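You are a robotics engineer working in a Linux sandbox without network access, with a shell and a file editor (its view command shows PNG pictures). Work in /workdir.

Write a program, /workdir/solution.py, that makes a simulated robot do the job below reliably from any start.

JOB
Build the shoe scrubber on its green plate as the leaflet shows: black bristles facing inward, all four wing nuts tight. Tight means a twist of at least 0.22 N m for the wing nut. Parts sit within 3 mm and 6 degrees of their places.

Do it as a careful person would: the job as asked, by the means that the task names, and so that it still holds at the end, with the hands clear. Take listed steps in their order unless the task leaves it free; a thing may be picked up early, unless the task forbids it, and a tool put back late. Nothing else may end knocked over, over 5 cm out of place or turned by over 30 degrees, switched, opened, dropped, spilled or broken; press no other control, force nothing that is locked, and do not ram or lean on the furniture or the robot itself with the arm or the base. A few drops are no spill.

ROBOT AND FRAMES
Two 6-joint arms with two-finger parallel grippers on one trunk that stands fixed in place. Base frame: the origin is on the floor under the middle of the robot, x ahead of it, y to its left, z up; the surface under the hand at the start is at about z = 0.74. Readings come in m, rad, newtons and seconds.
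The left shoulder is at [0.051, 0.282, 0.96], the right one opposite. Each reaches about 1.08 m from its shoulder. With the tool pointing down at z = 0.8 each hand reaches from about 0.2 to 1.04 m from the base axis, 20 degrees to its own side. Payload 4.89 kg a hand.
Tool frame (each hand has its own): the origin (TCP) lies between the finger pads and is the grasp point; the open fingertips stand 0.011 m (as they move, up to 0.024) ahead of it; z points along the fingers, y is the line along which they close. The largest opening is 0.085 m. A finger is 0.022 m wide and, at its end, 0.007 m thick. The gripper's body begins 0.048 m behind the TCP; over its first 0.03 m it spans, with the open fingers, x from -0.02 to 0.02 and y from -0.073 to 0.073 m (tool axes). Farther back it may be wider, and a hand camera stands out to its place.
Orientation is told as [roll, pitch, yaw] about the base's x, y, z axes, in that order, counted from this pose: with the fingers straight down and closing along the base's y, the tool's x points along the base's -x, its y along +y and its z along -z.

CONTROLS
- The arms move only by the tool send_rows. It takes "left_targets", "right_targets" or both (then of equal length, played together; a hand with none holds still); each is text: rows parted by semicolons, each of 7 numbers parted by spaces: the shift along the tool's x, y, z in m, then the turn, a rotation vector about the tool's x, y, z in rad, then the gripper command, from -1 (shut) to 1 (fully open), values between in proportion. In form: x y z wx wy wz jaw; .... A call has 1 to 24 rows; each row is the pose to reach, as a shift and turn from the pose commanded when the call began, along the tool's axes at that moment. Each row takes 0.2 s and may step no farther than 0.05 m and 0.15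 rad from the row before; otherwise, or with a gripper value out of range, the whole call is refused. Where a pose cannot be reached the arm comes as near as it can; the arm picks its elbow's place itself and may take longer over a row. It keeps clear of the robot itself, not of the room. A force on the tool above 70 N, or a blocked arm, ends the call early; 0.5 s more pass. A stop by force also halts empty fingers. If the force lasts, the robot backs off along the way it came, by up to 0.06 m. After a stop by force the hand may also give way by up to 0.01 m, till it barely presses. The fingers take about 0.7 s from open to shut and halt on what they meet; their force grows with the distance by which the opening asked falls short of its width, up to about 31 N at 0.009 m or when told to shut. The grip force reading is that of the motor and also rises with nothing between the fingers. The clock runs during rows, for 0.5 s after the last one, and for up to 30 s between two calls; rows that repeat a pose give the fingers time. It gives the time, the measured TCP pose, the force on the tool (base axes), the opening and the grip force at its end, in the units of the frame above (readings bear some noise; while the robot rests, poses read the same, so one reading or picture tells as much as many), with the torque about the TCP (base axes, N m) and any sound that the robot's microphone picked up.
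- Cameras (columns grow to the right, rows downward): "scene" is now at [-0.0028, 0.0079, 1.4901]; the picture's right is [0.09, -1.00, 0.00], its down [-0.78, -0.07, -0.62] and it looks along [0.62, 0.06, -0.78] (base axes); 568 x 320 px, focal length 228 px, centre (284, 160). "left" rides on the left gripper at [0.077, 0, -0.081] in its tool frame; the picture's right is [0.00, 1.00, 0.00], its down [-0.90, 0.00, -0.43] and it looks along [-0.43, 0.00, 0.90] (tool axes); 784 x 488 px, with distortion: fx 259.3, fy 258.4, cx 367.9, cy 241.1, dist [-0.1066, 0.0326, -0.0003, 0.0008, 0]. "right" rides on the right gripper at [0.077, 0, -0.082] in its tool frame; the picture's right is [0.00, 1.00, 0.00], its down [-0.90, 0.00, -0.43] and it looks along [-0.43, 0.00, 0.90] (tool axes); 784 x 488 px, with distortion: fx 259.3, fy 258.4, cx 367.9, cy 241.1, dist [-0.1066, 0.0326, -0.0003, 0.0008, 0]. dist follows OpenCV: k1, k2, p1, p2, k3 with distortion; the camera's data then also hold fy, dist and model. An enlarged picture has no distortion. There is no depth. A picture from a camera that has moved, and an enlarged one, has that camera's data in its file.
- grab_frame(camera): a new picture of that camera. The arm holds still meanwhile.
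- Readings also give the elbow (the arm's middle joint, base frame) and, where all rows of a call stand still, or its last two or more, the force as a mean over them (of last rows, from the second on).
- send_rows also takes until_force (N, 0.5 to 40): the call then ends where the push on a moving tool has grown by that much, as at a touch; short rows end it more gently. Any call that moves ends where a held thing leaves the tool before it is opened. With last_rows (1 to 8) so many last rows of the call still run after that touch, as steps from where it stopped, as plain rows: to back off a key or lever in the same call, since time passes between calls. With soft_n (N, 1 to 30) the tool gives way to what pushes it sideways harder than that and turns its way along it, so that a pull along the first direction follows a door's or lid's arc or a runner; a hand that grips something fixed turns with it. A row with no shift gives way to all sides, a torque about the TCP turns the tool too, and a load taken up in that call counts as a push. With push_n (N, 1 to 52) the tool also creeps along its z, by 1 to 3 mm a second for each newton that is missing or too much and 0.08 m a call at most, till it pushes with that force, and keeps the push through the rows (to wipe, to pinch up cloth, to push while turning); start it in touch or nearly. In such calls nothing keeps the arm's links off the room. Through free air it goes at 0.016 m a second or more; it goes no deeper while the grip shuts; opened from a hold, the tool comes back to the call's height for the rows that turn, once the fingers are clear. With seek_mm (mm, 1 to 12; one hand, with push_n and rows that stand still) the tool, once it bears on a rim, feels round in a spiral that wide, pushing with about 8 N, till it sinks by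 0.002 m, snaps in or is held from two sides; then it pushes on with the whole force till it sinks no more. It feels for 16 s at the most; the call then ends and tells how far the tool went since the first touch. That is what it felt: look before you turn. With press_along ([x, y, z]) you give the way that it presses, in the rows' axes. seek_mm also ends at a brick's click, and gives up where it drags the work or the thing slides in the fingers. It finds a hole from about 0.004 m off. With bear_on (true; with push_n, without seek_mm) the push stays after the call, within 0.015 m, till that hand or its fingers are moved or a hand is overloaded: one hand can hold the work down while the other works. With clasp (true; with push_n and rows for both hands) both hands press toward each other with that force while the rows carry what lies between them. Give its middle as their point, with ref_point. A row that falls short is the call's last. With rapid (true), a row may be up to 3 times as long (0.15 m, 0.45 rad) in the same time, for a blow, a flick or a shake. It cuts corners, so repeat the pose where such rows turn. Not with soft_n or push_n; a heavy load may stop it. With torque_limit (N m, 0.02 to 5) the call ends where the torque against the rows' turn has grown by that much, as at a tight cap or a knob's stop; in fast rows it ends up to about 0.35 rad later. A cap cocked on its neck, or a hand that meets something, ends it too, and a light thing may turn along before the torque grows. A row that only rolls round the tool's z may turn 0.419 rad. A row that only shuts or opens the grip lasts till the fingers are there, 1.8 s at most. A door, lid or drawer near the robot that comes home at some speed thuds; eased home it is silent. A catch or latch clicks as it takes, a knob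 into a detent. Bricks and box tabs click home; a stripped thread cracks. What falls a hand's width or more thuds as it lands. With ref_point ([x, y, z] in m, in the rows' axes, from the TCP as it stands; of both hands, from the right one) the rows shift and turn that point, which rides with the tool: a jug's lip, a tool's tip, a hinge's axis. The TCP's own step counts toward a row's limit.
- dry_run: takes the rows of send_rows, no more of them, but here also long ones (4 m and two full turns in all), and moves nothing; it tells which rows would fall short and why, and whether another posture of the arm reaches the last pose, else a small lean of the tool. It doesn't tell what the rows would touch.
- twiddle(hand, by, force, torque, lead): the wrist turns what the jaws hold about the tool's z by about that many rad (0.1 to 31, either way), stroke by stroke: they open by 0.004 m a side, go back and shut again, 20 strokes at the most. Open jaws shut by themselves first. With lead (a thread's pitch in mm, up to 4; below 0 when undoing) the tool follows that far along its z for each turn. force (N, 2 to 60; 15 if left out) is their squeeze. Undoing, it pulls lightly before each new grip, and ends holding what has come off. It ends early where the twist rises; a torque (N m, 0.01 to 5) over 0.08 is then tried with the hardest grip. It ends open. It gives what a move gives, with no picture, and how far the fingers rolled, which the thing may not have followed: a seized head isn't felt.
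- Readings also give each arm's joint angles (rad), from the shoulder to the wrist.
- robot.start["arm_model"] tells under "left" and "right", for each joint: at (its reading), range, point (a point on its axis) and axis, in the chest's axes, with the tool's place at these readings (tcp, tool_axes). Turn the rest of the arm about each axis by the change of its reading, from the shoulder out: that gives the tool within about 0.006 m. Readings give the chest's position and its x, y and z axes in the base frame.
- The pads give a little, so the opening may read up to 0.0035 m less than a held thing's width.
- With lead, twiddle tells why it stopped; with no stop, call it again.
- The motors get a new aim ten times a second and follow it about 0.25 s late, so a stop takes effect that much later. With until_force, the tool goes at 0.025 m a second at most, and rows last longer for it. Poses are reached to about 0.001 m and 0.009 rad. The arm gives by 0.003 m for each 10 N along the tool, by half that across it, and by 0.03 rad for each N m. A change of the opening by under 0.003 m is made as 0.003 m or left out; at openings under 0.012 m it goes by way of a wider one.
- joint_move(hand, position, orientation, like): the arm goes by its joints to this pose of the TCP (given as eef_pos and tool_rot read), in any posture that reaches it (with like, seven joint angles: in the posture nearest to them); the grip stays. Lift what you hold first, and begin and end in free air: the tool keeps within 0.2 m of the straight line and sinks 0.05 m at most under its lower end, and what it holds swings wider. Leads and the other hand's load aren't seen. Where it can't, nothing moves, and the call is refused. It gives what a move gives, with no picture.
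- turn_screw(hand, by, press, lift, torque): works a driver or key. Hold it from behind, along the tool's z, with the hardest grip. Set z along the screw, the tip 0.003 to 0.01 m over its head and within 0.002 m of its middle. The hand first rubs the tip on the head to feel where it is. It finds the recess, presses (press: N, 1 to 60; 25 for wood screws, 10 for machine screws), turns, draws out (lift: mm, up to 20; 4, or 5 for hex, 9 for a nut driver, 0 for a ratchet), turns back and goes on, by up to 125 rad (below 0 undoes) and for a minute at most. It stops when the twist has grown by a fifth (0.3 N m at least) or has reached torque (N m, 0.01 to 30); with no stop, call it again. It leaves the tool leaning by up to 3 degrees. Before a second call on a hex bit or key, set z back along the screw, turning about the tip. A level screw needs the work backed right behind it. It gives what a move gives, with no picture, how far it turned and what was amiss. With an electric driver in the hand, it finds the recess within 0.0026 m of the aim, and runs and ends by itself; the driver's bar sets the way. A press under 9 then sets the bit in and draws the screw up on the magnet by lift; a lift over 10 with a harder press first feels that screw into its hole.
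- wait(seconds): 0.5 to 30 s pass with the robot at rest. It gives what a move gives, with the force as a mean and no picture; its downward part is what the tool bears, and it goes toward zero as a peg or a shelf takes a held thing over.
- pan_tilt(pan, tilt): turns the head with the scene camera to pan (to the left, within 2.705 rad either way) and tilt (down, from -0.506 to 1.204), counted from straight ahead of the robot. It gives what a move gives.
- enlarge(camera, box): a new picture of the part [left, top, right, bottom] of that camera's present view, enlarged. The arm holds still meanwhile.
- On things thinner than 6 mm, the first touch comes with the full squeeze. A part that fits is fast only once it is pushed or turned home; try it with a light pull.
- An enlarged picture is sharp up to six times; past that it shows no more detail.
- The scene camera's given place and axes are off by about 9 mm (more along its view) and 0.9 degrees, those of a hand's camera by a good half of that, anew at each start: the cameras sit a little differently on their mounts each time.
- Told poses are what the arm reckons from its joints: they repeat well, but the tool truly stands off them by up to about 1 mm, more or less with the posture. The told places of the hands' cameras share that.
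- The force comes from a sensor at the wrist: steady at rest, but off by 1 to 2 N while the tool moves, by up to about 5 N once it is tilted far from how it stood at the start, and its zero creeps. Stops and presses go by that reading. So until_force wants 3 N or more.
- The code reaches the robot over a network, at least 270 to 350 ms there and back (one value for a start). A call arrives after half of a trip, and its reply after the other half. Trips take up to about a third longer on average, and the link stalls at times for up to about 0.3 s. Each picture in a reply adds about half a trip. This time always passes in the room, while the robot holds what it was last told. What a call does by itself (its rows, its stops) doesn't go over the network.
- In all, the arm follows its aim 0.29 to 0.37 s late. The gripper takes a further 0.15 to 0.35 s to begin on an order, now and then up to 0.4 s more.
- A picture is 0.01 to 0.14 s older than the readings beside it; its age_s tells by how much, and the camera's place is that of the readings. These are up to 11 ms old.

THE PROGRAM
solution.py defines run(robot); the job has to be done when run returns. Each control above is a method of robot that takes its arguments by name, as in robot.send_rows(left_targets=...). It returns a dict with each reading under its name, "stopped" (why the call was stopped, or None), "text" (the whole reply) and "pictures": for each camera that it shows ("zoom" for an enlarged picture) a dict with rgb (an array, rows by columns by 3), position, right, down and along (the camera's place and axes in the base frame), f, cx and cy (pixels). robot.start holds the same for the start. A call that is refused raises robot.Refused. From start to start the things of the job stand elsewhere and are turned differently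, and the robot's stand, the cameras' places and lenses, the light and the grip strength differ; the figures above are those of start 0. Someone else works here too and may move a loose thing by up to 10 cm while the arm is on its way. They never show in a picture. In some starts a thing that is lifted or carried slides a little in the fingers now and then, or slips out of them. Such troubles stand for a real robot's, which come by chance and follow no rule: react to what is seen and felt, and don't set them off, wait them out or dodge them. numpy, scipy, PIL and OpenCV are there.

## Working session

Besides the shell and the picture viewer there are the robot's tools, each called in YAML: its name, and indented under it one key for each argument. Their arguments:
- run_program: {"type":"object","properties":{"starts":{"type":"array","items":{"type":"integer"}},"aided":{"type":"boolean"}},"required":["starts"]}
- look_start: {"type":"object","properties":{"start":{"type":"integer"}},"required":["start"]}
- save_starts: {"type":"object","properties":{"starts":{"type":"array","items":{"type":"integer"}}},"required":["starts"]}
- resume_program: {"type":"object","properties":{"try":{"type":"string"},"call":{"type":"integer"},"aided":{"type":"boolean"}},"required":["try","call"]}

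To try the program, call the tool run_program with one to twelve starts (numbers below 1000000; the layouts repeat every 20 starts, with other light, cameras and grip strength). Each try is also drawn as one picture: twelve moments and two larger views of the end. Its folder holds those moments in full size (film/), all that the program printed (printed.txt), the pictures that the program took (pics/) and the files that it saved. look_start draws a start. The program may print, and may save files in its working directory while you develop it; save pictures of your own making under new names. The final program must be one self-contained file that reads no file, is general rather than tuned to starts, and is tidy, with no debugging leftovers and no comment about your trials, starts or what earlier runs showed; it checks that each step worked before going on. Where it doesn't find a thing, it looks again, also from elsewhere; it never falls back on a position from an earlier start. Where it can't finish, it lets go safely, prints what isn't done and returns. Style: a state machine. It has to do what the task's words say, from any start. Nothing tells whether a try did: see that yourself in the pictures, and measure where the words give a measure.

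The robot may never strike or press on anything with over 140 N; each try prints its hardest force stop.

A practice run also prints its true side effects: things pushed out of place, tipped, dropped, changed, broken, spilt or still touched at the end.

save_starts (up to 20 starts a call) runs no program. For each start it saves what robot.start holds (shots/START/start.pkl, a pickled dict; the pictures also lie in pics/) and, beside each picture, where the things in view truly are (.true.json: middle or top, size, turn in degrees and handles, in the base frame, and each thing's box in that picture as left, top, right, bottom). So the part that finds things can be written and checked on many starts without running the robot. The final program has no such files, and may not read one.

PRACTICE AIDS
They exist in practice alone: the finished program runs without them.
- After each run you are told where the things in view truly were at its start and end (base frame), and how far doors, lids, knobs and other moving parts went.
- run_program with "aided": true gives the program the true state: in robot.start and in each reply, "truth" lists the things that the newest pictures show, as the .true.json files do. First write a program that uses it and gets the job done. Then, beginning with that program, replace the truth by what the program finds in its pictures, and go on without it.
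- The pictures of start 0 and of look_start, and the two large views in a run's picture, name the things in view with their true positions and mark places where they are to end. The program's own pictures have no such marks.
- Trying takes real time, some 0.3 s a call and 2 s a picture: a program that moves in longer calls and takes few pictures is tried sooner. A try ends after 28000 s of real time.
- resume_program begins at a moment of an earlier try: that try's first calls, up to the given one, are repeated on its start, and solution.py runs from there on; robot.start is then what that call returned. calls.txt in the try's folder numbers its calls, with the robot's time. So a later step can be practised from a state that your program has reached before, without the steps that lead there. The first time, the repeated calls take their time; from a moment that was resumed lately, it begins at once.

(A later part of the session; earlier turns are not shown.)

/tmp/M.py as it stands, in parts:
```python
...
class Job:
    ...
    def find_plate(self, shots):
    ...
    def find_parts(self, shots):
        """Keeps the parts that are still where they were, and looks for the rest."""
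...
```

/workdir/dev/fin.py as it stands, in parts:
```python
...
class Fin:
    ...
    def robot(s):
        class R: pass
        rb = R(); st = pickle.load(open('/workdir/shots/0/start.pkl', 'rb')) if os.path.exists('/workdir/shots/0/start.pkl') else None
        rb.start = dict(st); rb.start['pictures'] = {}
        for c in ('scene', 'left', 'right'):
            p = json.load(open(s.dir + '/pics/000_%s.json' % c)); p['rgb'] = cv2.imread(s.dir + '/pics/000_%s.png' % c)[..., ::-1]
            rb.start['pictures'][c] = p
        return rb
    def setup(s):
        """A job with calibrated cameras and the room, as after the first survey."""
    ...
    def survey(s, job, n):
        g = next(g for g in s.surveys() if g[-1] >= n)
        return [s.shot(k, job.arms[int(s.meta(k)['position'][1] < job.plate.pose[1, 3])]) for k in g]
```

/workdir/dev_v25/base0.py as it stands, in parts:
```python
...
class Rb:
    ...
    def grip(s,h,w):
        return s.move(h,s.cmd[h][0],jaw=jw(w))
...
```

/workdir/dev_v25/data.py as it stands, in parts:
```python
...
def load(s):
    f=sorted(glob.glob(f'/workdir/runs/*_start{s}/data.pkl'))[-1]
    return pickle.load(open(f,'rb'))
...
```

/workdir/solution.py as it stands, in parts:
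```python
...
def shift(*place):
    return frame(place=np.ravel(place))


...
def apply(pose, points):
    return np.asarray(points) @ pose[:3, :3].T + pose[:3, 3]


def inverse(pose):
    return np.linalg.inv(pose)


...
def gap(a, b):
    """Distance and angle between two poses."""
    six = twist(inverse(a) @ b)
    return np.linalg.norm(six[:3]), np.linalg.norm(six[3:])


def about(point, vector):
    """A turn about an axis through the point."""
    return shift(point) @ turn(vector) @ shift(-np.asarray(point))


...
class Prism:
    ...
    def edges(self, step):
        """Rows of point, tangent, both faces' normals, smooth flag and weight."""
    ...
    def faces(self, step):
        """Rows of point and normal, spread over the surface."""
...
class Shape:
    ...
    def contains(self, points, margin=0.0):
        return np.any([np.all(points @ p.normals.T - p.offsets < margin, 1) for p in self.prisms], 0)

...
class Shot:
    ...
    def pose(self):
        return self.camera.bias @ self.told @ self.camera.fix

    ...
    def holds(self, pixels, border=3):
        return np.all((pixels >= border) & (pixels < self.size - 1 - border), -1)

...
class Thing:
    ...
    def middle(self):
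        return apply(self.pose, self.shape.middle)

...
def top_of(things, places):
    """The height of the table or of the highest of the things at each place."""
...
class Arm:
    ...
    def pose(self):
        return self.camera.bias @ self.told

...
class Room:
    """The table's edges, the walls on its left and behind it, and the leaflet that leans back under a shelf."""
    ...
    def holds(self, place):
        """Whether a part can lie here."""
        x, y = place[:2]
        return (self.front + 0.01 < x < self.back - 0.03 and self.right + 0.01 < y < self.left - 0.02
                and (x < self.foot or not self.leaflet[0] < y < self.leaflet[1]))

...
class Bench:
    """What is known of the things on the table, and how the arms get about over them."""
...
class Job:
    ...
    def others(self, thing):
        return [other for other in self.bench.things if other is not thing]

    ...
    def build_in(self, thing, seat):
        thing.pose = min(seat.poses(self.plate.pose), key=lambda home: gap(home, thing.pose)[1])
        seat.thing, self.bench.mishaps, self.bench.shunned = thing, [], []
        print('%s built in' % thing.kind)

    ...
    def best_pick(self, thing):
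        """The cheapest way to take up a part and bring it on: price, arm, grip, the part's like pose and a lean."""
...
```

View /workdir/pics/a.png

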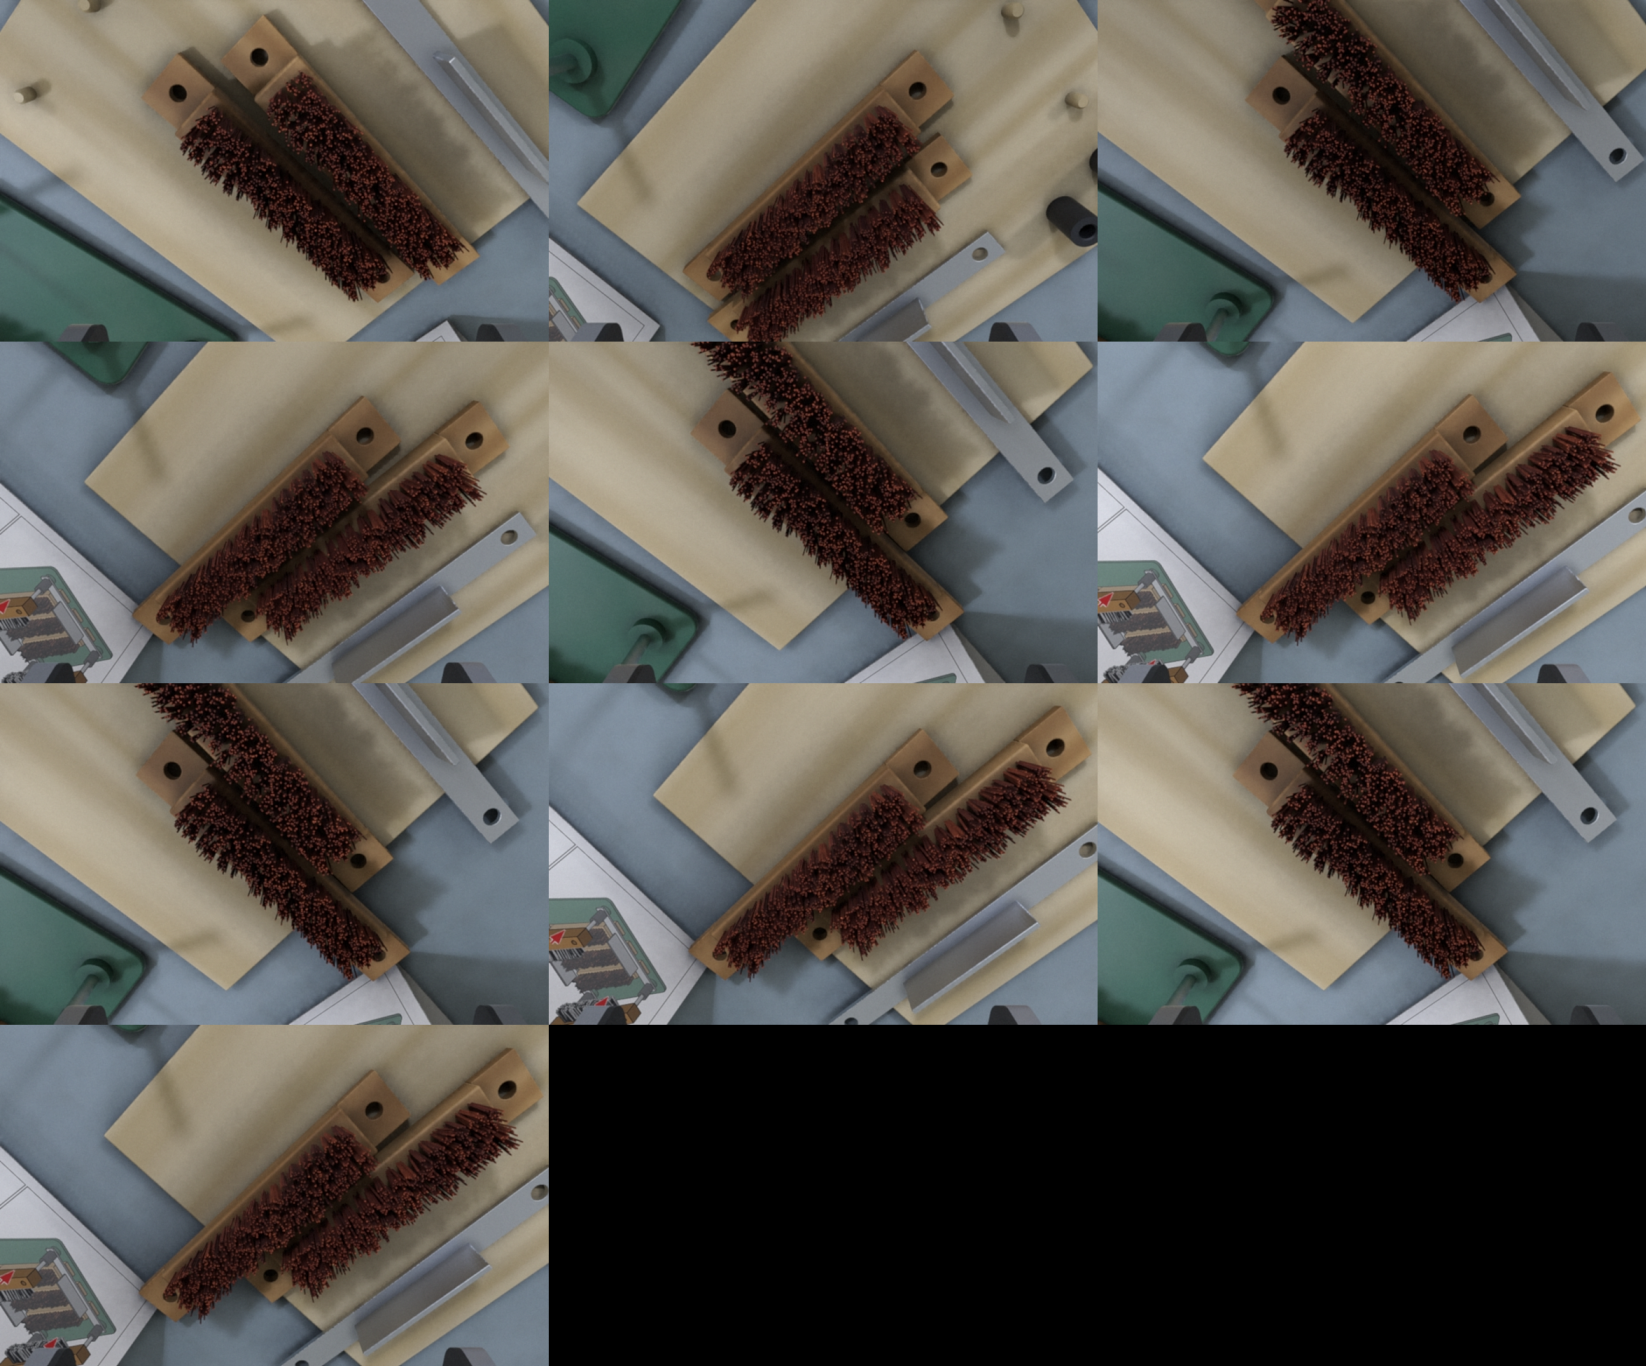

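```bash
cd /workdir/dev; sed -n 1,266p p1_shapes.py
```

```text
"""Builds the shoe scrubber: red brushes, scraper bars, sleeves, side brushes, wing nuts.

Poses are 4 x 4 matrices in the base frame, lengths are metres (shapes are drawn in mm).
"""
from contextlib import suppress
from functools import cached_property, lru_cache
from itertools import product

import cv2
import numpy as np
from scipy.optimize import least_squares
from scipy.spatial import cKDTree
from scipy.spatial.transform import Rotation

MM = 0.001
PI = np.pi
X, Y, Z = np.eye(3)
TABLE = 0.74


class Trouble(Exception):
    """A step did not go as planned; the state machine decides what to do about it."""


# ---------------------------------------------------------------- poses

def frame(rotation=np.eye(3), place=(0, 0, 0)):
    pose = np.eye(4)
    pose[:3, :3], pose[:3, 3] = rotation, place
    return pose


def shift(*place):
    return frame(place=np.ravel(place))


def turn(vector):
    return frame(Rotation.from_rotvec(vector).as_matrix())


def apply(pose, points):
    return np.asarray(points) @ pose[:3, :3].T + pose[:3, 3]


def inverse(pose):
    return np.linalg.inv(pose)


def twist(pose):
    """Shift and rotation vector of a pose, as six numbers."""
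    return np.r_[pose[:3, 3], Rotation.from_matrix(pose[:3, :3]).as_rotvec()]


def untwist(six):
    return shift(six[:3]) @ turn(six[3:])


def gap(a, b):
    """Distance and angle between two poses."""
    six = twist(inverse(a) @ b)
    return np.linalg.norm(six[:3]), np.linalg.norm(six[3:])


def about(point, vector):
    """A turn about an axis through the point."""
    return shift(point) @ turn(vector) @ shift(-np.asarray(point))


def unit(v):
    return v / np.maximum(np.linalg.norm(v, axis=-1, keepdims=True), 1e-12)


def grid(*axes):
    return np.stack(np.meshgrid(*axes, indexing='ij'), -1).reshape(-1, len(axes))


DOWN = frame(np.diag([-1.0, 1.0, -1.0]))


# ---------------------------------------------------------------- shapes

class Prism:
    """A convex outline (mm, anticlockwise) drawn out from z0 to z1."""

    def __init__(self, outline, z0, z1, colour=None, pose=np.eye(4), smooth=False, sharpness=1.0):
        self.outline = np.array(outline, float) * MM
        self.z0, self.z1, self.pose = z0 * MM, z1 * MM, pose
        self.colour, self.smooth, self.sharpness = colour, smooth, sharpness
        count = len(self.outline)
        low, high = (np.c_[self.outline, np.full(count, z)] for z in (self.z0, self.z1))
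        self.low, self.high = apply(pose, low), apply(pose, high)
        sides = np.cross(unit(np.roll(low, -1, 0) - low), Z)
        self.normals = np.vstack([sides, -Z, Z]) @ pose[:3, :3].T
        self.offsets = np.sum(self.normals * np.vstack([self.low, self.low[0], self.high[0]]), 1)

    def moved(self, pose):
        return Prism(self.outline / MM, self.z0 / MM, self.z1 / MM, self.colour, pose @ self.pose, self.smooth,
                     self.sharpness)

    def edges(self, step):
        """Rows of point, tangent, both faces' normals, smooth flag and weight."""
        rows, count = [], len(self.outline)
        for i in range(count):
            j = (i + 1) % count
            for a, b, face, smooth in ((self.low[i], self.low[j], count, False),
                                       (self.high[i], self.high[j], count + 1, False),
                                       (self.low[j], self.high[j], j, self.smooth)):
                n = max(1, round(np.linalg.norm(b - a) / step))
                for k in range(n):
                    rows.append(np.r_[a + (b - a) * (k + 0.5) / n, unit(b - a), self.normals[i],
                                      self.normals[face], smooth, self.sharpness])
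        return np.array(rows)

    def faces(self, step):
        """Rows of point and normal, spread over the surface."""
        rows, count = [], len(self.outline)

        def spread(a, b):
            n = max(1, round(np.max(np.abs(b - a)) / step))
            return a + np.multiply.outer((np.arange(n) + 0.5) / n, b - a)
        for i in range(count):
            for p in spread(self.outline[i], self.outline[(i + 1) % count]):
                rows += [np.r_[apply(self.pose, np.r_[p, z]), self.normals[i]]
                         for z in spread(self.z0, self.z1)]
        for p in grid(*map(spread, self.outline.min(0), self.outline.max(0))):
            for z, face in ((self.z0, count), (self.z1, count + 1)):
                point = apply(self.pose, np.r_[p, z])
                if np.all(self.normals @ point - self.offsets < 1e-6):
                    rows.append(np.r_[point, self.normals[face]])
        return np.array(rows)

    def span(self, origins, ways, shrink=0.0):
        """Where the lines origin + t * way enter and leave the prism."""
        rate = ways @ self.normals.T
        rate = np.where(np.abs(rate) < 1e-9, 1e-9, rate)
        t = (self.offsets - shrink - origins @ self.normals.T) / rate
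        return np.where(rate < 0, t, -np.inf).max(1), np.where(rate > 0, t, np.inf).min(1)


def box(x0, x1, y0, y1, z0, z1, colour=None, **more):
    return Prism([(x0, y0), (x1, y0), (x1, y1), (x0, y1)], z0, z1, colour, **more)


def rod(x, y, radius, z0, z1, colour=None, sides=24, **more):
    angles = np.arange(sides) * 2 * PI / sides
    radius = radius * 2 / (1 + np.cos(PI / sides))
    outline = np.c_[x + radius * np.cos(angles), y + radius * np.sin(angles)]
    return Prism(outline, z0, z1, colour, smooth=True, **more)


def ring(x, y, z, radius, facing=1, weight=1.0, count=20):
    """Edge rows of a circle (mm) that lies in a face, such as a hole's rim."""
    angles = (np.arange(count) + 0.5) * 2 * PI / count
    out = np.c_[np.cos(angles), np.sin(angles), np.zeros(count)]
    tail = np.tile(np.r_[facing * Z, facing * Z, 0, weight], (count, 1))
    return np.c_[(np.array([x, y, z]) + radius * out) * MM, np.cross(Z, out), tail]


class Shape:
    """A rigid thing made of prisms, with sample points on its edges and faces."""

    def __init__(self, prisms, rings=(), step=4 * MM):
        self.prisms, self.rings = prisms, rings
        self.corners = np.vstack([np.vstack([p.low, p.high]) for p in prisms])
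        self.middle = (self.corners.min(0) + self.corners.max(0)) / 2
        self.radius = np.linalg.norm(self.corners - self.middle, axis=1).max()
        edges = np.vstack([p.edges(step) for p in prisms])
        a, b, c = (self.contains(edges[:, :3] + 0.1 * MM * (i * edges[:, 6:9] + j * edges[:, 9:12]))
                   for i, j in ((1, 1), (1, -1), (-1, 1)))
        self.edges = np.vstack([edges[(a == (b | c)) & ~(b & c) | (edges[:, 12] > 0)], *rings])
        faces = [p.faces(1.5 * step) for p in prisms]
        self.faces = np.vstack(faces)
        self.colours = np.concatenate([[p.colour] * len(f) for p, f in zip(prisms, faces)])

    def contains(self, points, margin=0.0):
        return np.any([np.all(points @ p.normals.T - p.offsets < margin, 1) for p in self.prisms], 0)

    def hides(self, points, eye):
        """Which points this shape hides from the eye (all in the shape's frame)."""
        hidden = np.zeros(len(points), bool)
        ways = unit(eye - points)
        near = np.linalg.norm(np.cross(self.middle - points, ways), axis=1) < self.radius
        if near.any():
            points, ways = points[near], ways[near]
            reach = np.linalg.norm(eye - points, axis=1)
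            for prism in self.prisms:
                enter, leave = prism.span(points, ways, 0.15 * MM)
                hidden[near] |= (enter < leave) & (leave > 0) & (enter < reach)
        return hidden


UPRIGHT = turn(X * PI / 2)      # makes a prism's outline stand in the x-z plane
ACROSS = frame(np.array([Y, Z, X]).T)      # the same for the y-z plane
STUDS = [(x, y) for x in (-93, 93) for y in (-83, 83)]
PINS = [(x, y) for x in (0, -50, 50) for y in (-83, 83)]
PLATE_TOP, PIN_TOP, COLLAR_TOP, STUD_TOP = 10, 17, 18, 98
WING = [(6.3, 3.0), (11.5, 4.5), (19.2, 12.3), (19.2, 18.5), (17, 21.4), (11.5, 20.7), (6.3, 11.5)]


def plate_outline():
    arc = np.linspace(0, PI / 2, 5)
    return [(sx * 110 + 10 * np.cos(a + k * PI / 2), sy * 98 + 10 * np.sin(a + k * PI / 2))
            for k, (sx, sy) in enumerate(((1, 1), (-1, 1), (-1, -1), (1, -1))) for a in arc]


SHAPES = {
    'plate': Shape(
        [Prism(plate_outline(), 0, PLATE_TOP, 'green', smooth=True, sharpness=0.3)]
        + [rod(x, y, 11, PLATE_TOP, COLLAR_TOP, 'green', 16, sharpness=0.3) for x, y in STUDS]
        + [rod(x, y, 4, COLLAR_TOP, STUD_TOP - 2.5, 'steel', 16, sharpness=0.6) for x, y in STUDS]
        + [rod(x, y, 4, PLATE_TOP, PIN_TOP - 2, 'steel', 12, sharpness=0.1) for x, y in PINS],
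        [ring(x, y, STUD_TOP, 3) for x, y in STUDS] + [ring(x, y, PIN_TOP, 2.8) for x, y in PINS],
        step=8 * MM),
    'tray': Shape(
        [box(-140, 140, -125, 125, 0, 9, 'board')]
        + [rod(-110, y, 3.5, 9, 21, 'board', 8, sharpness=0.1) for y in (-93, -31, 31, 93)], step=8 * MM),
    'red brush': Shape(
        [box(-71, 71, -16, 16, 0, 20, 'wood', sharpness=0.6), box(-96, -71, -16, 16, 0, 7, 'wood'),
         box(71, 96, -16, 16, 0, 7, 'wood'), box(-66, 66, -13, 13, 20, 40, 'red', sharpness=0.05)],
        [ring(x, 0, z, 4.5, facing) for x in (-83, 83) for z, facing in ((7, 1), (0, -1))]),
    'scraper bar': Shape(
        [box(-106, 106, -10, 10, 0, 4, 'steel'), box(-45, 45, -2, 2, 4, 34, 'steel')],
        [ring(x, 0, z, 4.6, facing) for x in (-93, 93) for z, facing in ((4, 1), (0, -1))]),
    'sleeve': Shape(
        [rod(0, 0, 9.4, 0, 30, 'black', 32)],
        [ring(0, 0, z, 4.6, facing, 0.7) for z, facing in ((30, 1), (0, -1))], step=2 * MM),
    'side brush': Shape(
        [box(-100, 100, -13, 13, 0, 30, 'wood'), box(-65, 65, 13, 40, 4, 26, 'black', sharpness=0.05)],
        [ring(x, 0, z, 4.6, facing) for x in (-83, 83) for z, facing in ((30, 1), (0, -1))]),
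    'wing nut': Shape(
        [rod(0, 0, 7.7, 0, 11.5, 'brass', 32)]
        + [Prism(WING, -1.7, 1.7, 'brass', turn(Z * a) @ UPRIGHT) for a in (0, PI)],
        [ring(0, 0, z, 4.6, facing, 0.5) for z, facing in ((11.5, 1), (0, -1))], step=1.5 * MM),
}


def fingertip(width):
    """How far the fingertips stand ahead of the TCP at this opening."""
    return np.sqrt(0.0575 ** 2 - (width / 2 - 0.0055) ** 2) - 0.033


@lru_cache(maxsize=None)
def gripper(opening):
    """Prisms of the fingers and of the rest of the hand at this opening (whole mm)."""
    half, tip = opening / 2, fingertip(opening * MM) / MM
    pad = [(-11, tip - 37.5), (11, tip - 37.5), (11, tip - 3), (8, tip), (-8, tip), (-11, tip - 3)]
    elbow = (66 + half / 10, -60 - 0.7 * half)
    link = [(half, tip - 39), (min(half, 10), -75), (elbow[0], elbow[1] - 8), elbow,
            (half + 33, tip - 43), (half + 14, tip - 37)]
    link = cv2.convexHull(np.float32(link))[:, 0]
    fingers, hand = [], []
    for side in (np.eye(4), turn(Z * PI)):
        fingers.append(Prism(pad, -half - 7, -half, pose=side @ UPRIGHT))
        fingers.append(box(-7, 7, half + 7, half + 14, tip - 38, tip - 6, pose=side))
        hand.append(Prism(link, -17, 17, pose=side @ ACROSS))
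    camera = [(65, -93), (75, -115), (100, -103), (90, -81)]
    hand += [box(-20, 20, -36, 36, -100, -47), rod(0, 0, 39, -200, -99, sides=12),
             box(-54, -30, -15, 15, -119, -81), Prism(camera, -14, 14, pose=UPRIGHT)]
    return fingers, hand


@lru_cache(maxsize=None)
def gripper_outline(opening):
    """The part of the hand that stands in its own camera's picture."""
    fingers, hand = gripper(opening)
    return Shape(fingers + hand[:3], step=0.1)
```

```bash
cd /workdir/dev; cat p3_arm.py; cat ../runs/037_start100/printed.txt
```

```text
# ---------------------------------------------------------------- arms

FULL_OPENING = 0.0852
NOTHING = 1.5 * MM      # shut jaws that read less hold nothing
SLACKS = np.array([20, 14, 10, 7, 5]) * MM      # how much wider than a part the jaws may open
DRIFT = np.repeat([0.001, 0.006], 3)      # how unsure a stop leaves the commanded pose; a larger miss is lag
CAMERA_PLACE = (0.077, 0, -0.0817)      # in the tool's frame
LINK_RADII = np.array([0.055, 0.055, 0.055, 0.045, 0.045, 0.07])


class Arm:
    """One arm with its gripper and camera."""

    def __init__(self, robot, name):
        self.robot, self.name = robot, name
        self.side = 1 if name == 'left' else -1
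        self.camera = Camera(robot, name)
        self.read(robot.start)
        self.aim, self.opening = self.pose, FULL_OPENING
        self.held = self.grip = self.in_hand = None
        self.park = shift(0.28, 0.41 * self.side, 1.1) @ DOWN
        eye = told_pose(robot.start['pictures'][name])
        self.mount = frame((inverse(self.pose) @ eye)[:3, :3], CAMERA_PLACE)
        forward = (inverse(self.pose @ self.mount) @ eye)[2, 3]      # a camera may sit farther along its view
        self.mount = self.mount @ shift(forward * (abs(forward) > 2 * MM) * Z)
        self.stray = (eye - self.pose @ self.mount)[:3, 3]      # of the camera's told place from the tool's reading
        self.measure_links(robot.start['arm_model'][name], robot.start['chest position'])

    def measure_links(self, model, chest):
        point, axis = np.array(model['point']), np.array(model['axis'])
        wrist = point[5] + axis[5] * ((point[6] - point[5]) @ axis[5])
        self.base = point[0] + chest
        self.upper = np.linalg.norm(np.cross(point[3] - point[1], axis[1]))
        self.fore = np.linalg.norm(np.cross(point[4] - point[3], axis[1]))
        self.knuckle = abs((wrist - point[4]) @ axis[5])
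        self.offset = (wrist - point[0]) @ axis[1]
        self.tool = np.linalg.norm(model['tcp'] - wrist)
        self.limits = np.array(model['range'])[[0, 1, 3, 4, 5, 6]]

    def read(self, reading):
        tilt = Rotation.from_euler('xyz', reading[self.name + '_tool_rot']).as_matrix()
        self.reading, self.told = reading, frame(tilt, reading[self.name + '_eef_pos']) @ DOWN

    @property
    def pose(self):
        return self.camera.bias @ self.told

    @property
    def width(self):
        return self.reading[self.name + '_width']

    @property
    def force(self):
        return np.array(self.reading[self.name + '_ft_force'])

    @property
    def torque(self):
        return np.array(self.reading[self.name + '_torque'])

    @property
    def spin(self):
        """How far the wrist is rolled about the tool's z."""
        return -self.side * self.reading[self.name + '_joint angles'][6]

    def solve(self, poses):
        """Joint angles for a stack of poses, their room to the limits, and points along the arm."""
        place, tool_x, tool_z = poses[:, :3, 3], poses[:, :3, 0], poses[:, :3, 2]
        wrist = place - self.tool * tool_z
        out = wrist - self.base
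        away = np.maximum(np.hypot(out[:, 0], out[:, 1]), abs(self.offset) + 1e-6)
        heading = np.arctan2(out[:, 1], out[:, 0]) - np.arcsin(self.offset / away)
        ahead = np.c_[np.cos(heading), np.sin(heading), np.zeros(len(poses))]
        across = np.cross(Z, ahead)
        link = unit(np.cross(tool_z, across))
        end = out - self.knuckle * link
        far, high = np.sum(end * ahead, 1), end[:, 2]
        cosine = (far ** 2 + high ** 2 - self.upper ** 2 - self.fore ** 2) / (2 * self.upper * self.fore)
        elbow = np.arccos(np.clip(cosine, -1, 1))
        shoulder = np.arctan2(far, high) - np.arctan2(self.fore * np.sin(elbow),
                                                      self.upper + self.fore * np.cos(elbow))
        pitch = shoulder + elbow + PI / 2 - np.arctan2(np.sum(link * ahead, 1), link[:, 2])
        swing = PI / 2 + np.arcsin(np.clip(self.side * np.sum(tool_z * across, 1), -1, 1))
        roll = -self.side * np.arctan2(np.sum(np.cross(-link, tool_x) * tool_z, 1), np.sum(-link * tool_x, 1))
        joints = np.c_[-self.side * heading, shoulder, elbow, pitch, swing, roll]
        room = np.minimum(joints - self.limits[:, 0], self.limits[:, 1] - joints)
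        room[:, 2] = np.minimum(elbow - 0.25, 2.76 - elbow)
        room[:, 4] = 1.25 - np.abs(swing - PI / 2)
        first = wrist - self.knuckle * link
        bend = self.base + self.upper * (np.sin(shoulder)[:, None] * ahead + np.cos(shoulder)[:, None] * Z)
        second = first - self.offset * across
        points = np.stack([wrist, first, second, (3 * second + bend) / 4, (second + bend) / 2, bend], 1)
        return joints, room.min(1), points

    def attitude(self, joints):
        """The tool's rotation at these joint angles."""
        pan, shoulder, elbow, pitch, swing, roll = joints
        return (turn(-self.side * pan * Z) @ turn((shoulder + elbow - pitch) * Y)
                @ turn(self.side * (swing - PI / 2) * X) @ DOWN @ turn(-self.side * roll * Z))[:3, :3]

    def between(self, start, goal, step=0.035):
        """Poses along a straight line; the wrist turns the way that its joints allow."""
        first, last = self.solve(np.array([start, goal]))[0]
        way = goal[:3, 3] - start[:3, 3]
        swing = np.abs(last - first)[[0, 4, 5]].sum() + abs((last - first) @ [0, 1, 1, -1, 0, 0])
        count = int(max(np.linalg.norm(way) / step, swing / 0.13 if gap(start, goal)[1] > 0.13 else 0)) + 1
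        return [frame(self.attitude(first + (last - first) * k), start[:3, 3] + way * k)
                for k in np.arange(1, count) / count] + [goal]

    def rows(self, poses, openings):
        back, rows = inverse(self.aim), [np.zeros(7)]
        for pose, opening in zip(poses, openings):
            row = np.r_[twist(back @ pose), 2 * opening / FULL_OPENING - 1]
            if row[3:6] @ rows[-1][3:6] < -4:
                row[3:6] -= 2 * PI * unit(row[3:6])
            rows.append(row)
        return '; '.join(' '.join('%.5f' % v for v in row) for row in rows[1:])

    def send(self, poses, openings=None, **options):
        """Plays the poses; returns why the robot stopped early, or None."""
        openings = [self.opening] * len(poses) if openings is None else openings
        for k in range(0, len(poses), 24):
            rows = self.rows(poses[k:k + 24], openings[k:k + 24])
            self.read(self.robot.send_rows(**{self.name + '_targets': rows}, **options))
            self.aim, self.opening = poses[k:k + 24][-1], openings[k:k + 24][-1]
            miss = twist(inverse(self.aim) @ self.pose)
            if self.reading['stopped'] or np.linalg.norm(miss[:3]) > 0.006 or np.linalg.norm(miss[3:]) > 0.04:
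                if self.reading['stopped'] or np.linalg.norm(self.force) < 10:      # else it only gives under a load
                    self.aim = self.pose
                return self.reading['stopped'] or 'the arm fell short'
            self.aim = self.aim @ untwist(0.4 * np.clip(miss, -DRIFT, DRIFT))
        return None

    def follow(self, poses):
        """Goes through poses that should all be in free air."""
        stop = self.send(poses)
        if stop:
            raise Trouble(stop)

    def line(self, goal):
        self.follow(self.between(self.aim, goal))

    def feel(self, *goals, force=4):
        """Creeps through the goals; tells whether the hand met something first."""
        poses = [pose for a, b in zip((self.aim, *goals), goals) for pose in self.between(a, b, 0.005)]
        return self.send(poses, until_force=force) is not None

    def touch_down(self):
        """Creeps down toward the table; tells whether the hand or its load met something."""
        return self.feel(shift((TABLE - self.aim[2, 3]) * Z) @ self.aim)

    def seek(self):
        """Feels round in a small spiral till the held thing sinks over its post."""
        self.send([self.aim] * 2, push_n=8, seek_mm=3, press_along=(-self.aim[2, :3]).tolist())
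        self.aim = self.pose

    def roll(self, angle, step, **options):
        """Turns the wrist about the tool's z; tells whether it was stopped."""
        angles = np.linspace(0, angle, int(abs(angle) / step) + 2)[1:]
        return self.send([self.aim @ turn(a * Z) for a in angles], **options) is not None

    def set_jaws(self, opening):
        self.send([self.aim], [min(opening, FULL_OPENING)])

    def take(self, thing, grip):
        """Shuts the jaws on a part, which centres it and turns it flat to the pads."""
        self.set_jaws(0)
        if not max(grip.width - 0.005, 0.4 * grip.width) < self.width < grip.width + 0.003:
            self.set_jaws(grip.width + SLACKS[-2])
            raise Trouble('the jaws did not shut on the %s as they should' % thing.kind)
        off = apply(inverse(self.pose) @ thing.pose @ grip.pose, grip.point) - grip.point
        self.held, self.grip, self.in_hand = thing, grip, shift(off * (1, 0, 1)) @ inverse(grip.pose)

    def measure_held(self):
        """Finds how the part sits in the hand; tells whether the picture made that clear."""
        if self.width < NOTHING:
            raise Trouble('the %s has slipped out of the jaws' % self.held.kind)
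        shape, grip = self.held.shape, self.grip
        shot = self.shoot(apply(self.pose @ self.in_hand, shape.corners), 0.012)
        shot.screens.pop()
        axes = self.pose @ shift(grip.point)
        slid = twist(shift(-grip.point) @ self.in_hand @ grip.pose @ shift(grip.point))
        flat_to_pads = untwist(slid * (1, 0, 1, 0, 1, 0))
        pose = axes @ flat_to_pads @ shift(-grip.point) @ inverse(grip.pose)
        sway = (0.012, 0.1, 0.015)
        best, share = fit(shape, pose, [shot], (0.001, 0.0005, 0.004, *sway), axes)
        if share < 0.7:
            for down, along, swing in grid(np.arange(5) * 0.005, [0, 0.003, -0.003, 0.006, -0.006], [0, 0.12, -0.12]):
                start = shift(along * axes[:3, 0] - down * Z) @ about(axes[:3, 3], swing * axes[:3, 1]) @ pose
                found = fit(shape, start, [shot], (0.003, 0.0005, 0.004, *sway), axes)
                best, share = found if found[1] > share + 0.03 else (best, share)
        risen = (best @ inverse(pose) @ axes - axes)[2, 3]
        if risen > -0.002:      # it has not slid down, so its depth is better known from the pick
            best = fit(shape, shift(-risen * Z) @ best, [shot], (0.001, 0.0005, 0.0003, *sway), axes)[0]
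        if share > 0.45:
            self.in_hand = inverse(self.pose) @ best
        return share > 0.45

    def shoot(self, points, margin=0.006):
        """An enlarged picture that takes in these points; the fingers and what they hold screen part of it."""
        shot = self.camera.enlarge(self.pose @ self.mount, points, margin)
        self.stray += (0.6, 0.6, 0.1) * ((shot.told @ inverse(self.mount) - self.told)[:3, 3] - self.stray)
        shot.told = shift(-self.stray) @ shot.told
        self.told = shot.told @ inverse(self.mount)       # steadier than the reading at the end of a move
        shot.screens = [(gripper_outline(round(self.width / MM)), self.pose)]
        shot.screens += [(self.held.shape, self.pose @ self.in_hand)] if self.held else []
        return shot

    def viewpoint(self, target, distance, rotation, lean):
        """The tool pose whose camera sees the target clear of the fingers, from this distance."""
        way = rotation[:3, :3] @ (-np.sin(lean), 0, np.cos(lean))
        return frame(rotation[:3, :3], target - distance * way - rotation[:3, :3] @ self.mount[:3, 3])
pick: the red brush has moved
red brush built in
red brush built in
red brush built in
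scraper bar built in
scraper bar built in
sleeve built in
sleeve built in
sleeve built in
sleeve built in
side brush built in
side brush built in
wing nut built in
insert: stopped in row 13 (right hand): the held thing left the tool; the commanded pose is now the measured one
set_down: stopped in row 4 (right hand): the held thing left the tool; the commanded pose is now the measured one
set_down: stopped in row 15 (right hand): the held thing left the tool; the commanded pose is now the measured one
set_down: stopped in row 8 (right hand): the held thing left the tool; the commanded pose is now the measured one
set_down: stopped in row 19 (left hand): the held thing left the tool; the commanded pose is now the measured one
tighten: the jaws have lost the wing nut
wing nut built in
wing nut built in
make_room: there is no room to get at the wing nut
make_room: there is no room to get at the wing nut
make_room: there is no room to get at the wing nut
wing nut built in
The shoe scrubber is built.
```

```bash
cd /workdir/dev; nproc; free -g | head -2; grep -n "class Thing" -A28 p2b_find.py; cat sub.py; cat > t71.py <<'EOF'
import sys
from fin import *
name=sys.argv[1]
F=Fin(name); job=F.setup()
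shots=F.survey(job,F.first); job.find_plate(shots); job.find_parts(shots)
pickle.dump(dict(things=[(t.kind,t.pose) for t in job.bench.things], room=vars(job.bench.room), run=name), open('/tmp/lay_%s.pkl'%name,'wb'))
print(name, len(job.bench.things))
EOF
ls ../runs | grep ^037 | xargs -P 4 -n 1 python t71.py
```

```text
2
               total        used        free      shared  buff/cache   available
Mem:               3           0           3           0           0           3
5:class Thing:
6-    def __init__(self, kind, pose):
7-        self.kind, self.shape, self.pose = kind, SHAPES[kind], pose
8-        self.failures, self.doubted = 0, False
9-
10-    @property
11-    def middle(self):
12-        return apply(self.pose, self.shape.middle)
13-
14-    @property
15-    def corners(self):
16-        return apply(self.pose, self.shape.corners)
17-
18-
19-def screens_of(things, but=None):
20-    return [(thing.shape, thing.pose) for thing in things if thing is not but and thing.kind != 'tray']
21-
22-
23-def top_of(things, places):
24-    """The height of the table or of the highest of the things at each place."""
25-    tops = np.full(len(places), TABLE)
26-    for thing in things:
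27-        for prism in thing.shape.prisms:
28-            corners = apply(thing.pose, np.vstack([prism.low, prism.high]))[:, :2]
29-            near = np.all((places[:, :2] > corners.min(0)) & (places[:, :2] < corners.max(0)), 1)
30-            enter, leave = prism.span(apply(inverse(thing.pose), places[near] * (1, 1, 0)), thing.pose[2:3, :3])
31-            tops[near] = np.maximum(tops[near], np.where(enter < leave, leave, 0))
32-    return tops
33-
def sub(path, *pairs):
    s = open(path).read()
    for a, b in pairs:
        assert s.count(a) == 1, (path, a, s.count(a))
        s = s.replace(a, b)
    open(path, 'w').write(s)
037_start103 18
037_start100 18
037_start102 18
037_start101 18
037_start104 15
037_start128 18
037_start129 18
037_start105 18
037_start136 18
```

```bash
cd /workdir/dev; cat > crowd.py <<'EOF'
"""Plans through crowded scenes without the robot: how often does the planner get the wanted part?"""
import sys, time, importlib.util, types
from fin import *
src=sys.argv[1]
spec=importlib.util.spec_from_file_location('S',src); S=importlib.util.module_from_spec(spec); spec.loader.exec_module(S)
from copy import copy
def clash(thing, others, room, margin=0.0005):
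    pts=S.apply(thing.pose, np.vstack([thing.shape.edges[:,:3],thing.shape.faces[:,:3]]))
    for o in others:
        if np.linalg.norm(o.middle-thing.middle)>o.shape.radius+thing.shape.radius: continue
        if o.shape.contains(S.apply(S.inverse(o.pose),pts), -margin).any(): return True
        if thing.shape.contains(S.apply(S.inverse(thing.pose)@o.pose,o.shape.edges[:,:3]), -margin).any(): return True
    return bool(np.any((pts[:,0]>room.foot+0.03)&(pts[:,1]>room.leaflet[0])&(pts[:,1]<room.leaflet[1])))
class Sim(S.Job):
    def inspect(s):
        plan=s.best_pick(s.thing)
        if np.isinf(plan[0]): return s.shove
        s.arm,s.grip,s.thing.pose,s.lean=plan[1:]
        return s.pick
    def pick(s):
        s.picks+=1; a=s.arm
        a.held,a.grip,a.in_hand=s.thing,s.grip,S.inverse(s.grip.pose); s.bench.things.remove(s.thing)
        return s.carry
    def insert(s):
        s.log.append('insert'); a=s.arm; t=a.held; a.held=None; s.bench.things.append(t); t.pose=s.goal
        s.build_in(t,min(s.open_seats,key=lambda seat:S.gap(s.plate.pose@seat.pose,s.goal)[0])); s.done=True
    def set_down(s):
        s.log.append('down:'+s.arm.held.kind); a=s.arm; t=a.held; a.held=None; s.bench.things.append(t); t.pose=s.goal
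        return s.choose
    def hand_over(s):
        s.log.append('handover'); s.arm.held=None; s.done=True
    def survey(s):
        s.bench.shunned,s.stale,s.thing=[],False,None
        for t in s.bench.things: t.doubted=False
        return s.choose
    def recover(s):
        s.log.append('T'); s.stale=s.put_aside=True
        if s.thing: s.thing.failures+=1
        return s.choose if s.troubles<5 else None
    def finish(s): return None
def scene(name):
    L=pickle.load(open('/tmp/lay_%s.pkl'%name,'rb')); job=Sim(Fin(name).robot())
    room=S.Room.__new__(S.Room); vars(room).update(L['room'])
    things=[S.Thing(k,p.copy()) for k,p in L['things']]
    job.plate=things[0]; job.plate_start=job.plate.pose; job.bench=S.Bench(job.arms,room,job.plate); job.bench.things=things
    job.uncalibrated=[]; job.log=[]; job.done=False
    def travel(arm,goal,alone=True): arm.told=arm.aim=goal
    job.bench.travel=travel
    for arm in job.arms:
        arm.set_jaws=lambda o:None
        arm.line=lambda g:None
        def feel(goal,force=4,arm=arm):
            way=(goal-arm.aim)[:3,3]; L=np.linalg.norm(way); t=job.thing; p0=t.pose; went=0
            for d in np.arange(0.002,L,0.002):
                t.pose=S.shift(way/L*d)@p0
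                if clash(t,[o for o in job.others(t)],room,0.001): break
                went=d
            t.pose=p0; arm.told=arm.aim=S.shift(way/L*went/0.9*0.93)@arm.aim
            job.log.append('shove:%s %d'%(t.kind,went*1000)); 
            if len(job.log)>14: job.picks=99
            return went<L-0.004
        arm.feel=feel
    return job
def trial(seed):
    rng=np.random.default_rng(seed)
    names=sorted(os.path.basename(f)[4:-4] for f in glob.glob('/tmp/lay_*.pkl'))
    job=scene(names[seed%len(names)])
    n=int(rng.choice([0,1,1,2,3,4,5,6,7,9,10,11,12,13,14]))
    for seat in job.seats[:n]:
        c=[t for t in job.loose if t.kind==seat.kind]
        t=c[rng.integers(len(c))] if c else S.Thing(seat.kind,np.eye(4))
        if not c: job.bench.things.append(t)
        t.pose=job.plate.pose@seat.pose; seat.thing=t
    kind=job.seats[n].kind; c=[t for t in job.loose if t.kind==kind]
    if not c: return None
    t=c[rng.integers(len(c))]; p0=t.pose; best=None
    pts=lambda t:S.apply(t.pose,t.shape.edges[:,:3])
    for k in range(60):
        a=rng.uniform(0,2*np.pi); d=rng.uniform(0.02,0.1)
        t.pose=S.shift(d*np.cos(a),d*np.sin(a),0)@S.about(S.apply(p0,t.shape.middle),rng.normal(0,0.1)*S.Z)@p0
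        boards=[o for o in job.bench.things if o.kind in('tray','plate')]
        g=S.top_of(boards,t.middle[None])[0]; t.pose=S.shift(0,0,min(g,0.75)-pts(t)[:,2].min())@t.pose
        if clash(t,job.others(t),job.bench.room) or not job.bench.room.holds(t.middle) or np.linalg.norm((t.middle-job.plate.middle)[:2])<0.17: continue
        tree=S.cKDTree(pts(t)); near=min([tree.query(pts(o))[0].min() for o in job.loose if o is not t]+[1])
        if near<0.013: best=t.pose; break
    if best is None: return None
    t0=time.time(); wanted=len(c); logs=[]
    import io, contextlib
    for k in range(wanted if kind not in S.SMALL else 1):
        job.done=False; state=job.choose; job.thing=t if kind in S.SMALL else None
        with contextlib.redirect_stdout(io.StringIO()):
            while state:
                try: state=state()
                except S.Trouble as e: job.troubles+=1; state=job.recover
        if not job.done or job.log[-1]=='handover': break
    print(seed,'OK ' if job.done else 'BAD',kind,n,round(near*1000),job.log,round(time.time()-t0),'s',flush=True)
if __name__=='__main__':
    for seed in map(int,sys.argv[2:]): trial(seed)
EOF
cd /workdir; cp solution.py /tmp/v26.py; cd dev; (timeout 200 python crowd.py /tmp/v26.py $(seq 0 2 120) > /tmp/c26a.txt 2>&1 &) ; timeout 200 python crowd.py /tmp/v26.py $(seq 1 2 120) > /tmp/c26b.txt 2>&1; sleep 2; sort -n /tmp/c26a.txt /tmp/c26b.txt | cut -c1-220
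```

```text
0 OK  wing nut 12 11 ['down:wing nut', 'insert'] 6 s
1 OK  sleeve 6 6 ['insert'] 2 s
3 OK  wing nut 12 7 ['down:wing nut', 'down:wing nut', 'insert'] 10 s
8 OK  side brush 10 10 ['insert'] 2 s
9 OK  sleeve 5 10 ['insert'] 2 s
10 OK  wing nut 11 9 ['down:wing nut', 'insert'] 6 s
11 BAD red brush 1 6 ['shove:red brush 64', 'shove:red brush 16', 'shove:red brush 2', 'shove:red brush 0', 'shove:red brush 0', 'shove:red brush 0', 'shove:red brush 0', 'shove:red brush 0', 'shove:red brush 0', 'shove:
12 OK  side brush 9 7 ['insert', 'insert'] 4 s
14 OK  red brush 1 4 ['insert', 'insert'] 4 s
15 OK  wing nut 13 2 ['down:wing nut', 'insert'] 7 s
17 OK  wing nut 11 12 ['shove:wing nut 62', 'down:wing nut', 'down:wing nut', 'insert'] 13 s
20 OK  wing nut 13 1 ['down:wing nut', 'insert'] 6 s
21 OK  scraper bar 3 1 ['insert', 'handover'] 5 s
22 OK  wing nut 11 3 ['shove:wing nut 62', 'down:wing nut', 'insert'] 8 s
23 OK  red brush 0 2 ['insert', 'shove:red brush 62', 'insert', 'insert'] 11 s
24 OK  scraper bar 4 1 ['insert'] 2 s
26 OK  wing nut 12 1 ['shove:wing nut 64', 'down:wing nut', 'insert'] 8 s
27 OK  red brush 0 11 ['insert', 'insert', 'insert'] 7 s
28 OK  side brush 9 5 ['insert', 'insert'] 3 s
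30 OK  red brush 1 13 ['insert', 'insert'] 4 s
32 OK  wing nut 13 12 ['down:wing nut', 'insert'] 6 s
33 OK  wing nut 13 11 ['shove:wing nut 62', 'down:wing nut', 'insert'] 10 s
34 OK  red brush 0 13 ['insert', 'insert', 'insert'] 7 s
35 OK  red brush 1 2 ['shove:red brush 62', 'insert', 'insert'] 6 s
37 OK  red brush 1 5 ['insert', 'insert'] 5 s
38 OK  red brush 2 12 ['insert'] 2 s
40 OK  sleeve 7 7 ['insert'] 2 s
41 OK  side brush 9 7 ['insert', 'insert'] 4 s
42 OK  red brush 1 9 ['insert', 'insert'] 5 s
43 OK  sleeve 6 13 ['insert'] 3 s
44 OK  side brush 10 2 ['insert'] 2 s
45 OK  wing nut 13 5 ['down:wing nut', 'insert'] 7 s
46 OK  sleeve 6 3 ['insert'] 2 s
47 OK  red brush 1 11 ['insert', 'insert'] 4 s
48 OK  red brush 1 7 ['insert', 'insert'] 4 s
49 OK  red brush 0 9 ['insert', 'down:red brush', 'insert', 'insert'] 9 s
50 OK  wing nut 11 5 ['shove:wing nut 64', 'down:wing nut', 'insert'] 9 s
51 OK  scraper bar 4 1 ['insert'] 2 s
53 OK  wing nut 11 6 ['shove:wing nut 62', 'down:wing nut', 'down:wing nut', 'insert'] 11 s
54 OK  scraper bar 3 2 ['insert', 'insert'] 4 s
57 OK  red brush 0 4 ['insert', 'insert', 'insert'] 8 s
58 OK  sleeve 6 5 ['insert'] 2 s
59 OK  wing nut 11 2 ['down:wing nut', 'down:wing nut', 'insert'] 10 s
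60 OK  red brush 1 8 ['insert', 'insert'] 5 s
61 OK  sleeve 5 7 ['insert'] 2 s
62 OK  sleeve 5 5 ['down:sleeve', 'down:sleeve', 'insert'] 6 s
63 OK  sleeve 5 1 ['insert'] 2 s
64 OK  sleeve 6 6 ['insert'] 2 s
65 OK  red brush 1 0 ['shove:red brush 64', 'insert', 'insert'] 6 s
67 OK  wing nut 11 6 ['down:wing nut', 'insert'] 6 s
68 OK  sleeve 6 11 ['down:sleeve', 'down:sleeve', 'insert'] 6 s
69 OK  red brush 0 8 ['insert', 'insert', 'insert'] 8 s
70 OK  side brush 9 11 ['insert', 'insert'] 4 s
74 OK  red brush 1 3 ['insert', 'insert'] 4 s
76 OK  sleeve 7 10 ['insert'] 2 s
80 OK  wing nut 13 1 ['down:wing nut', 'down:wing nut', 'insert'] 11 s
84 OK  side brush 9 4 ['shove:side brush 64', 'insert', 'insert'] 6 s
88 OK  sleeve 6 13 ['insert'] 2 s
90 OK  side brush 9 3 ['insert', 'insert'] 4 s
92 OK  sleeve 5 3 ['down:sleeve', 'insert'] 6 s
94 OK  red brush 0 7 ['insert', 'shove:red brush 40', 'insert', 'insert'] 10 s
96 OK  wing nut 12 6 ['down:wing nut', 'down:wing nut', 'insert'] 10 s
100 OK  wing nut 11 12 ['shove:wing nut 62', 'down:wing nut', 'insert'] 10 s
102 OK  sleeve 5 1 ['insert'] 2 s
```

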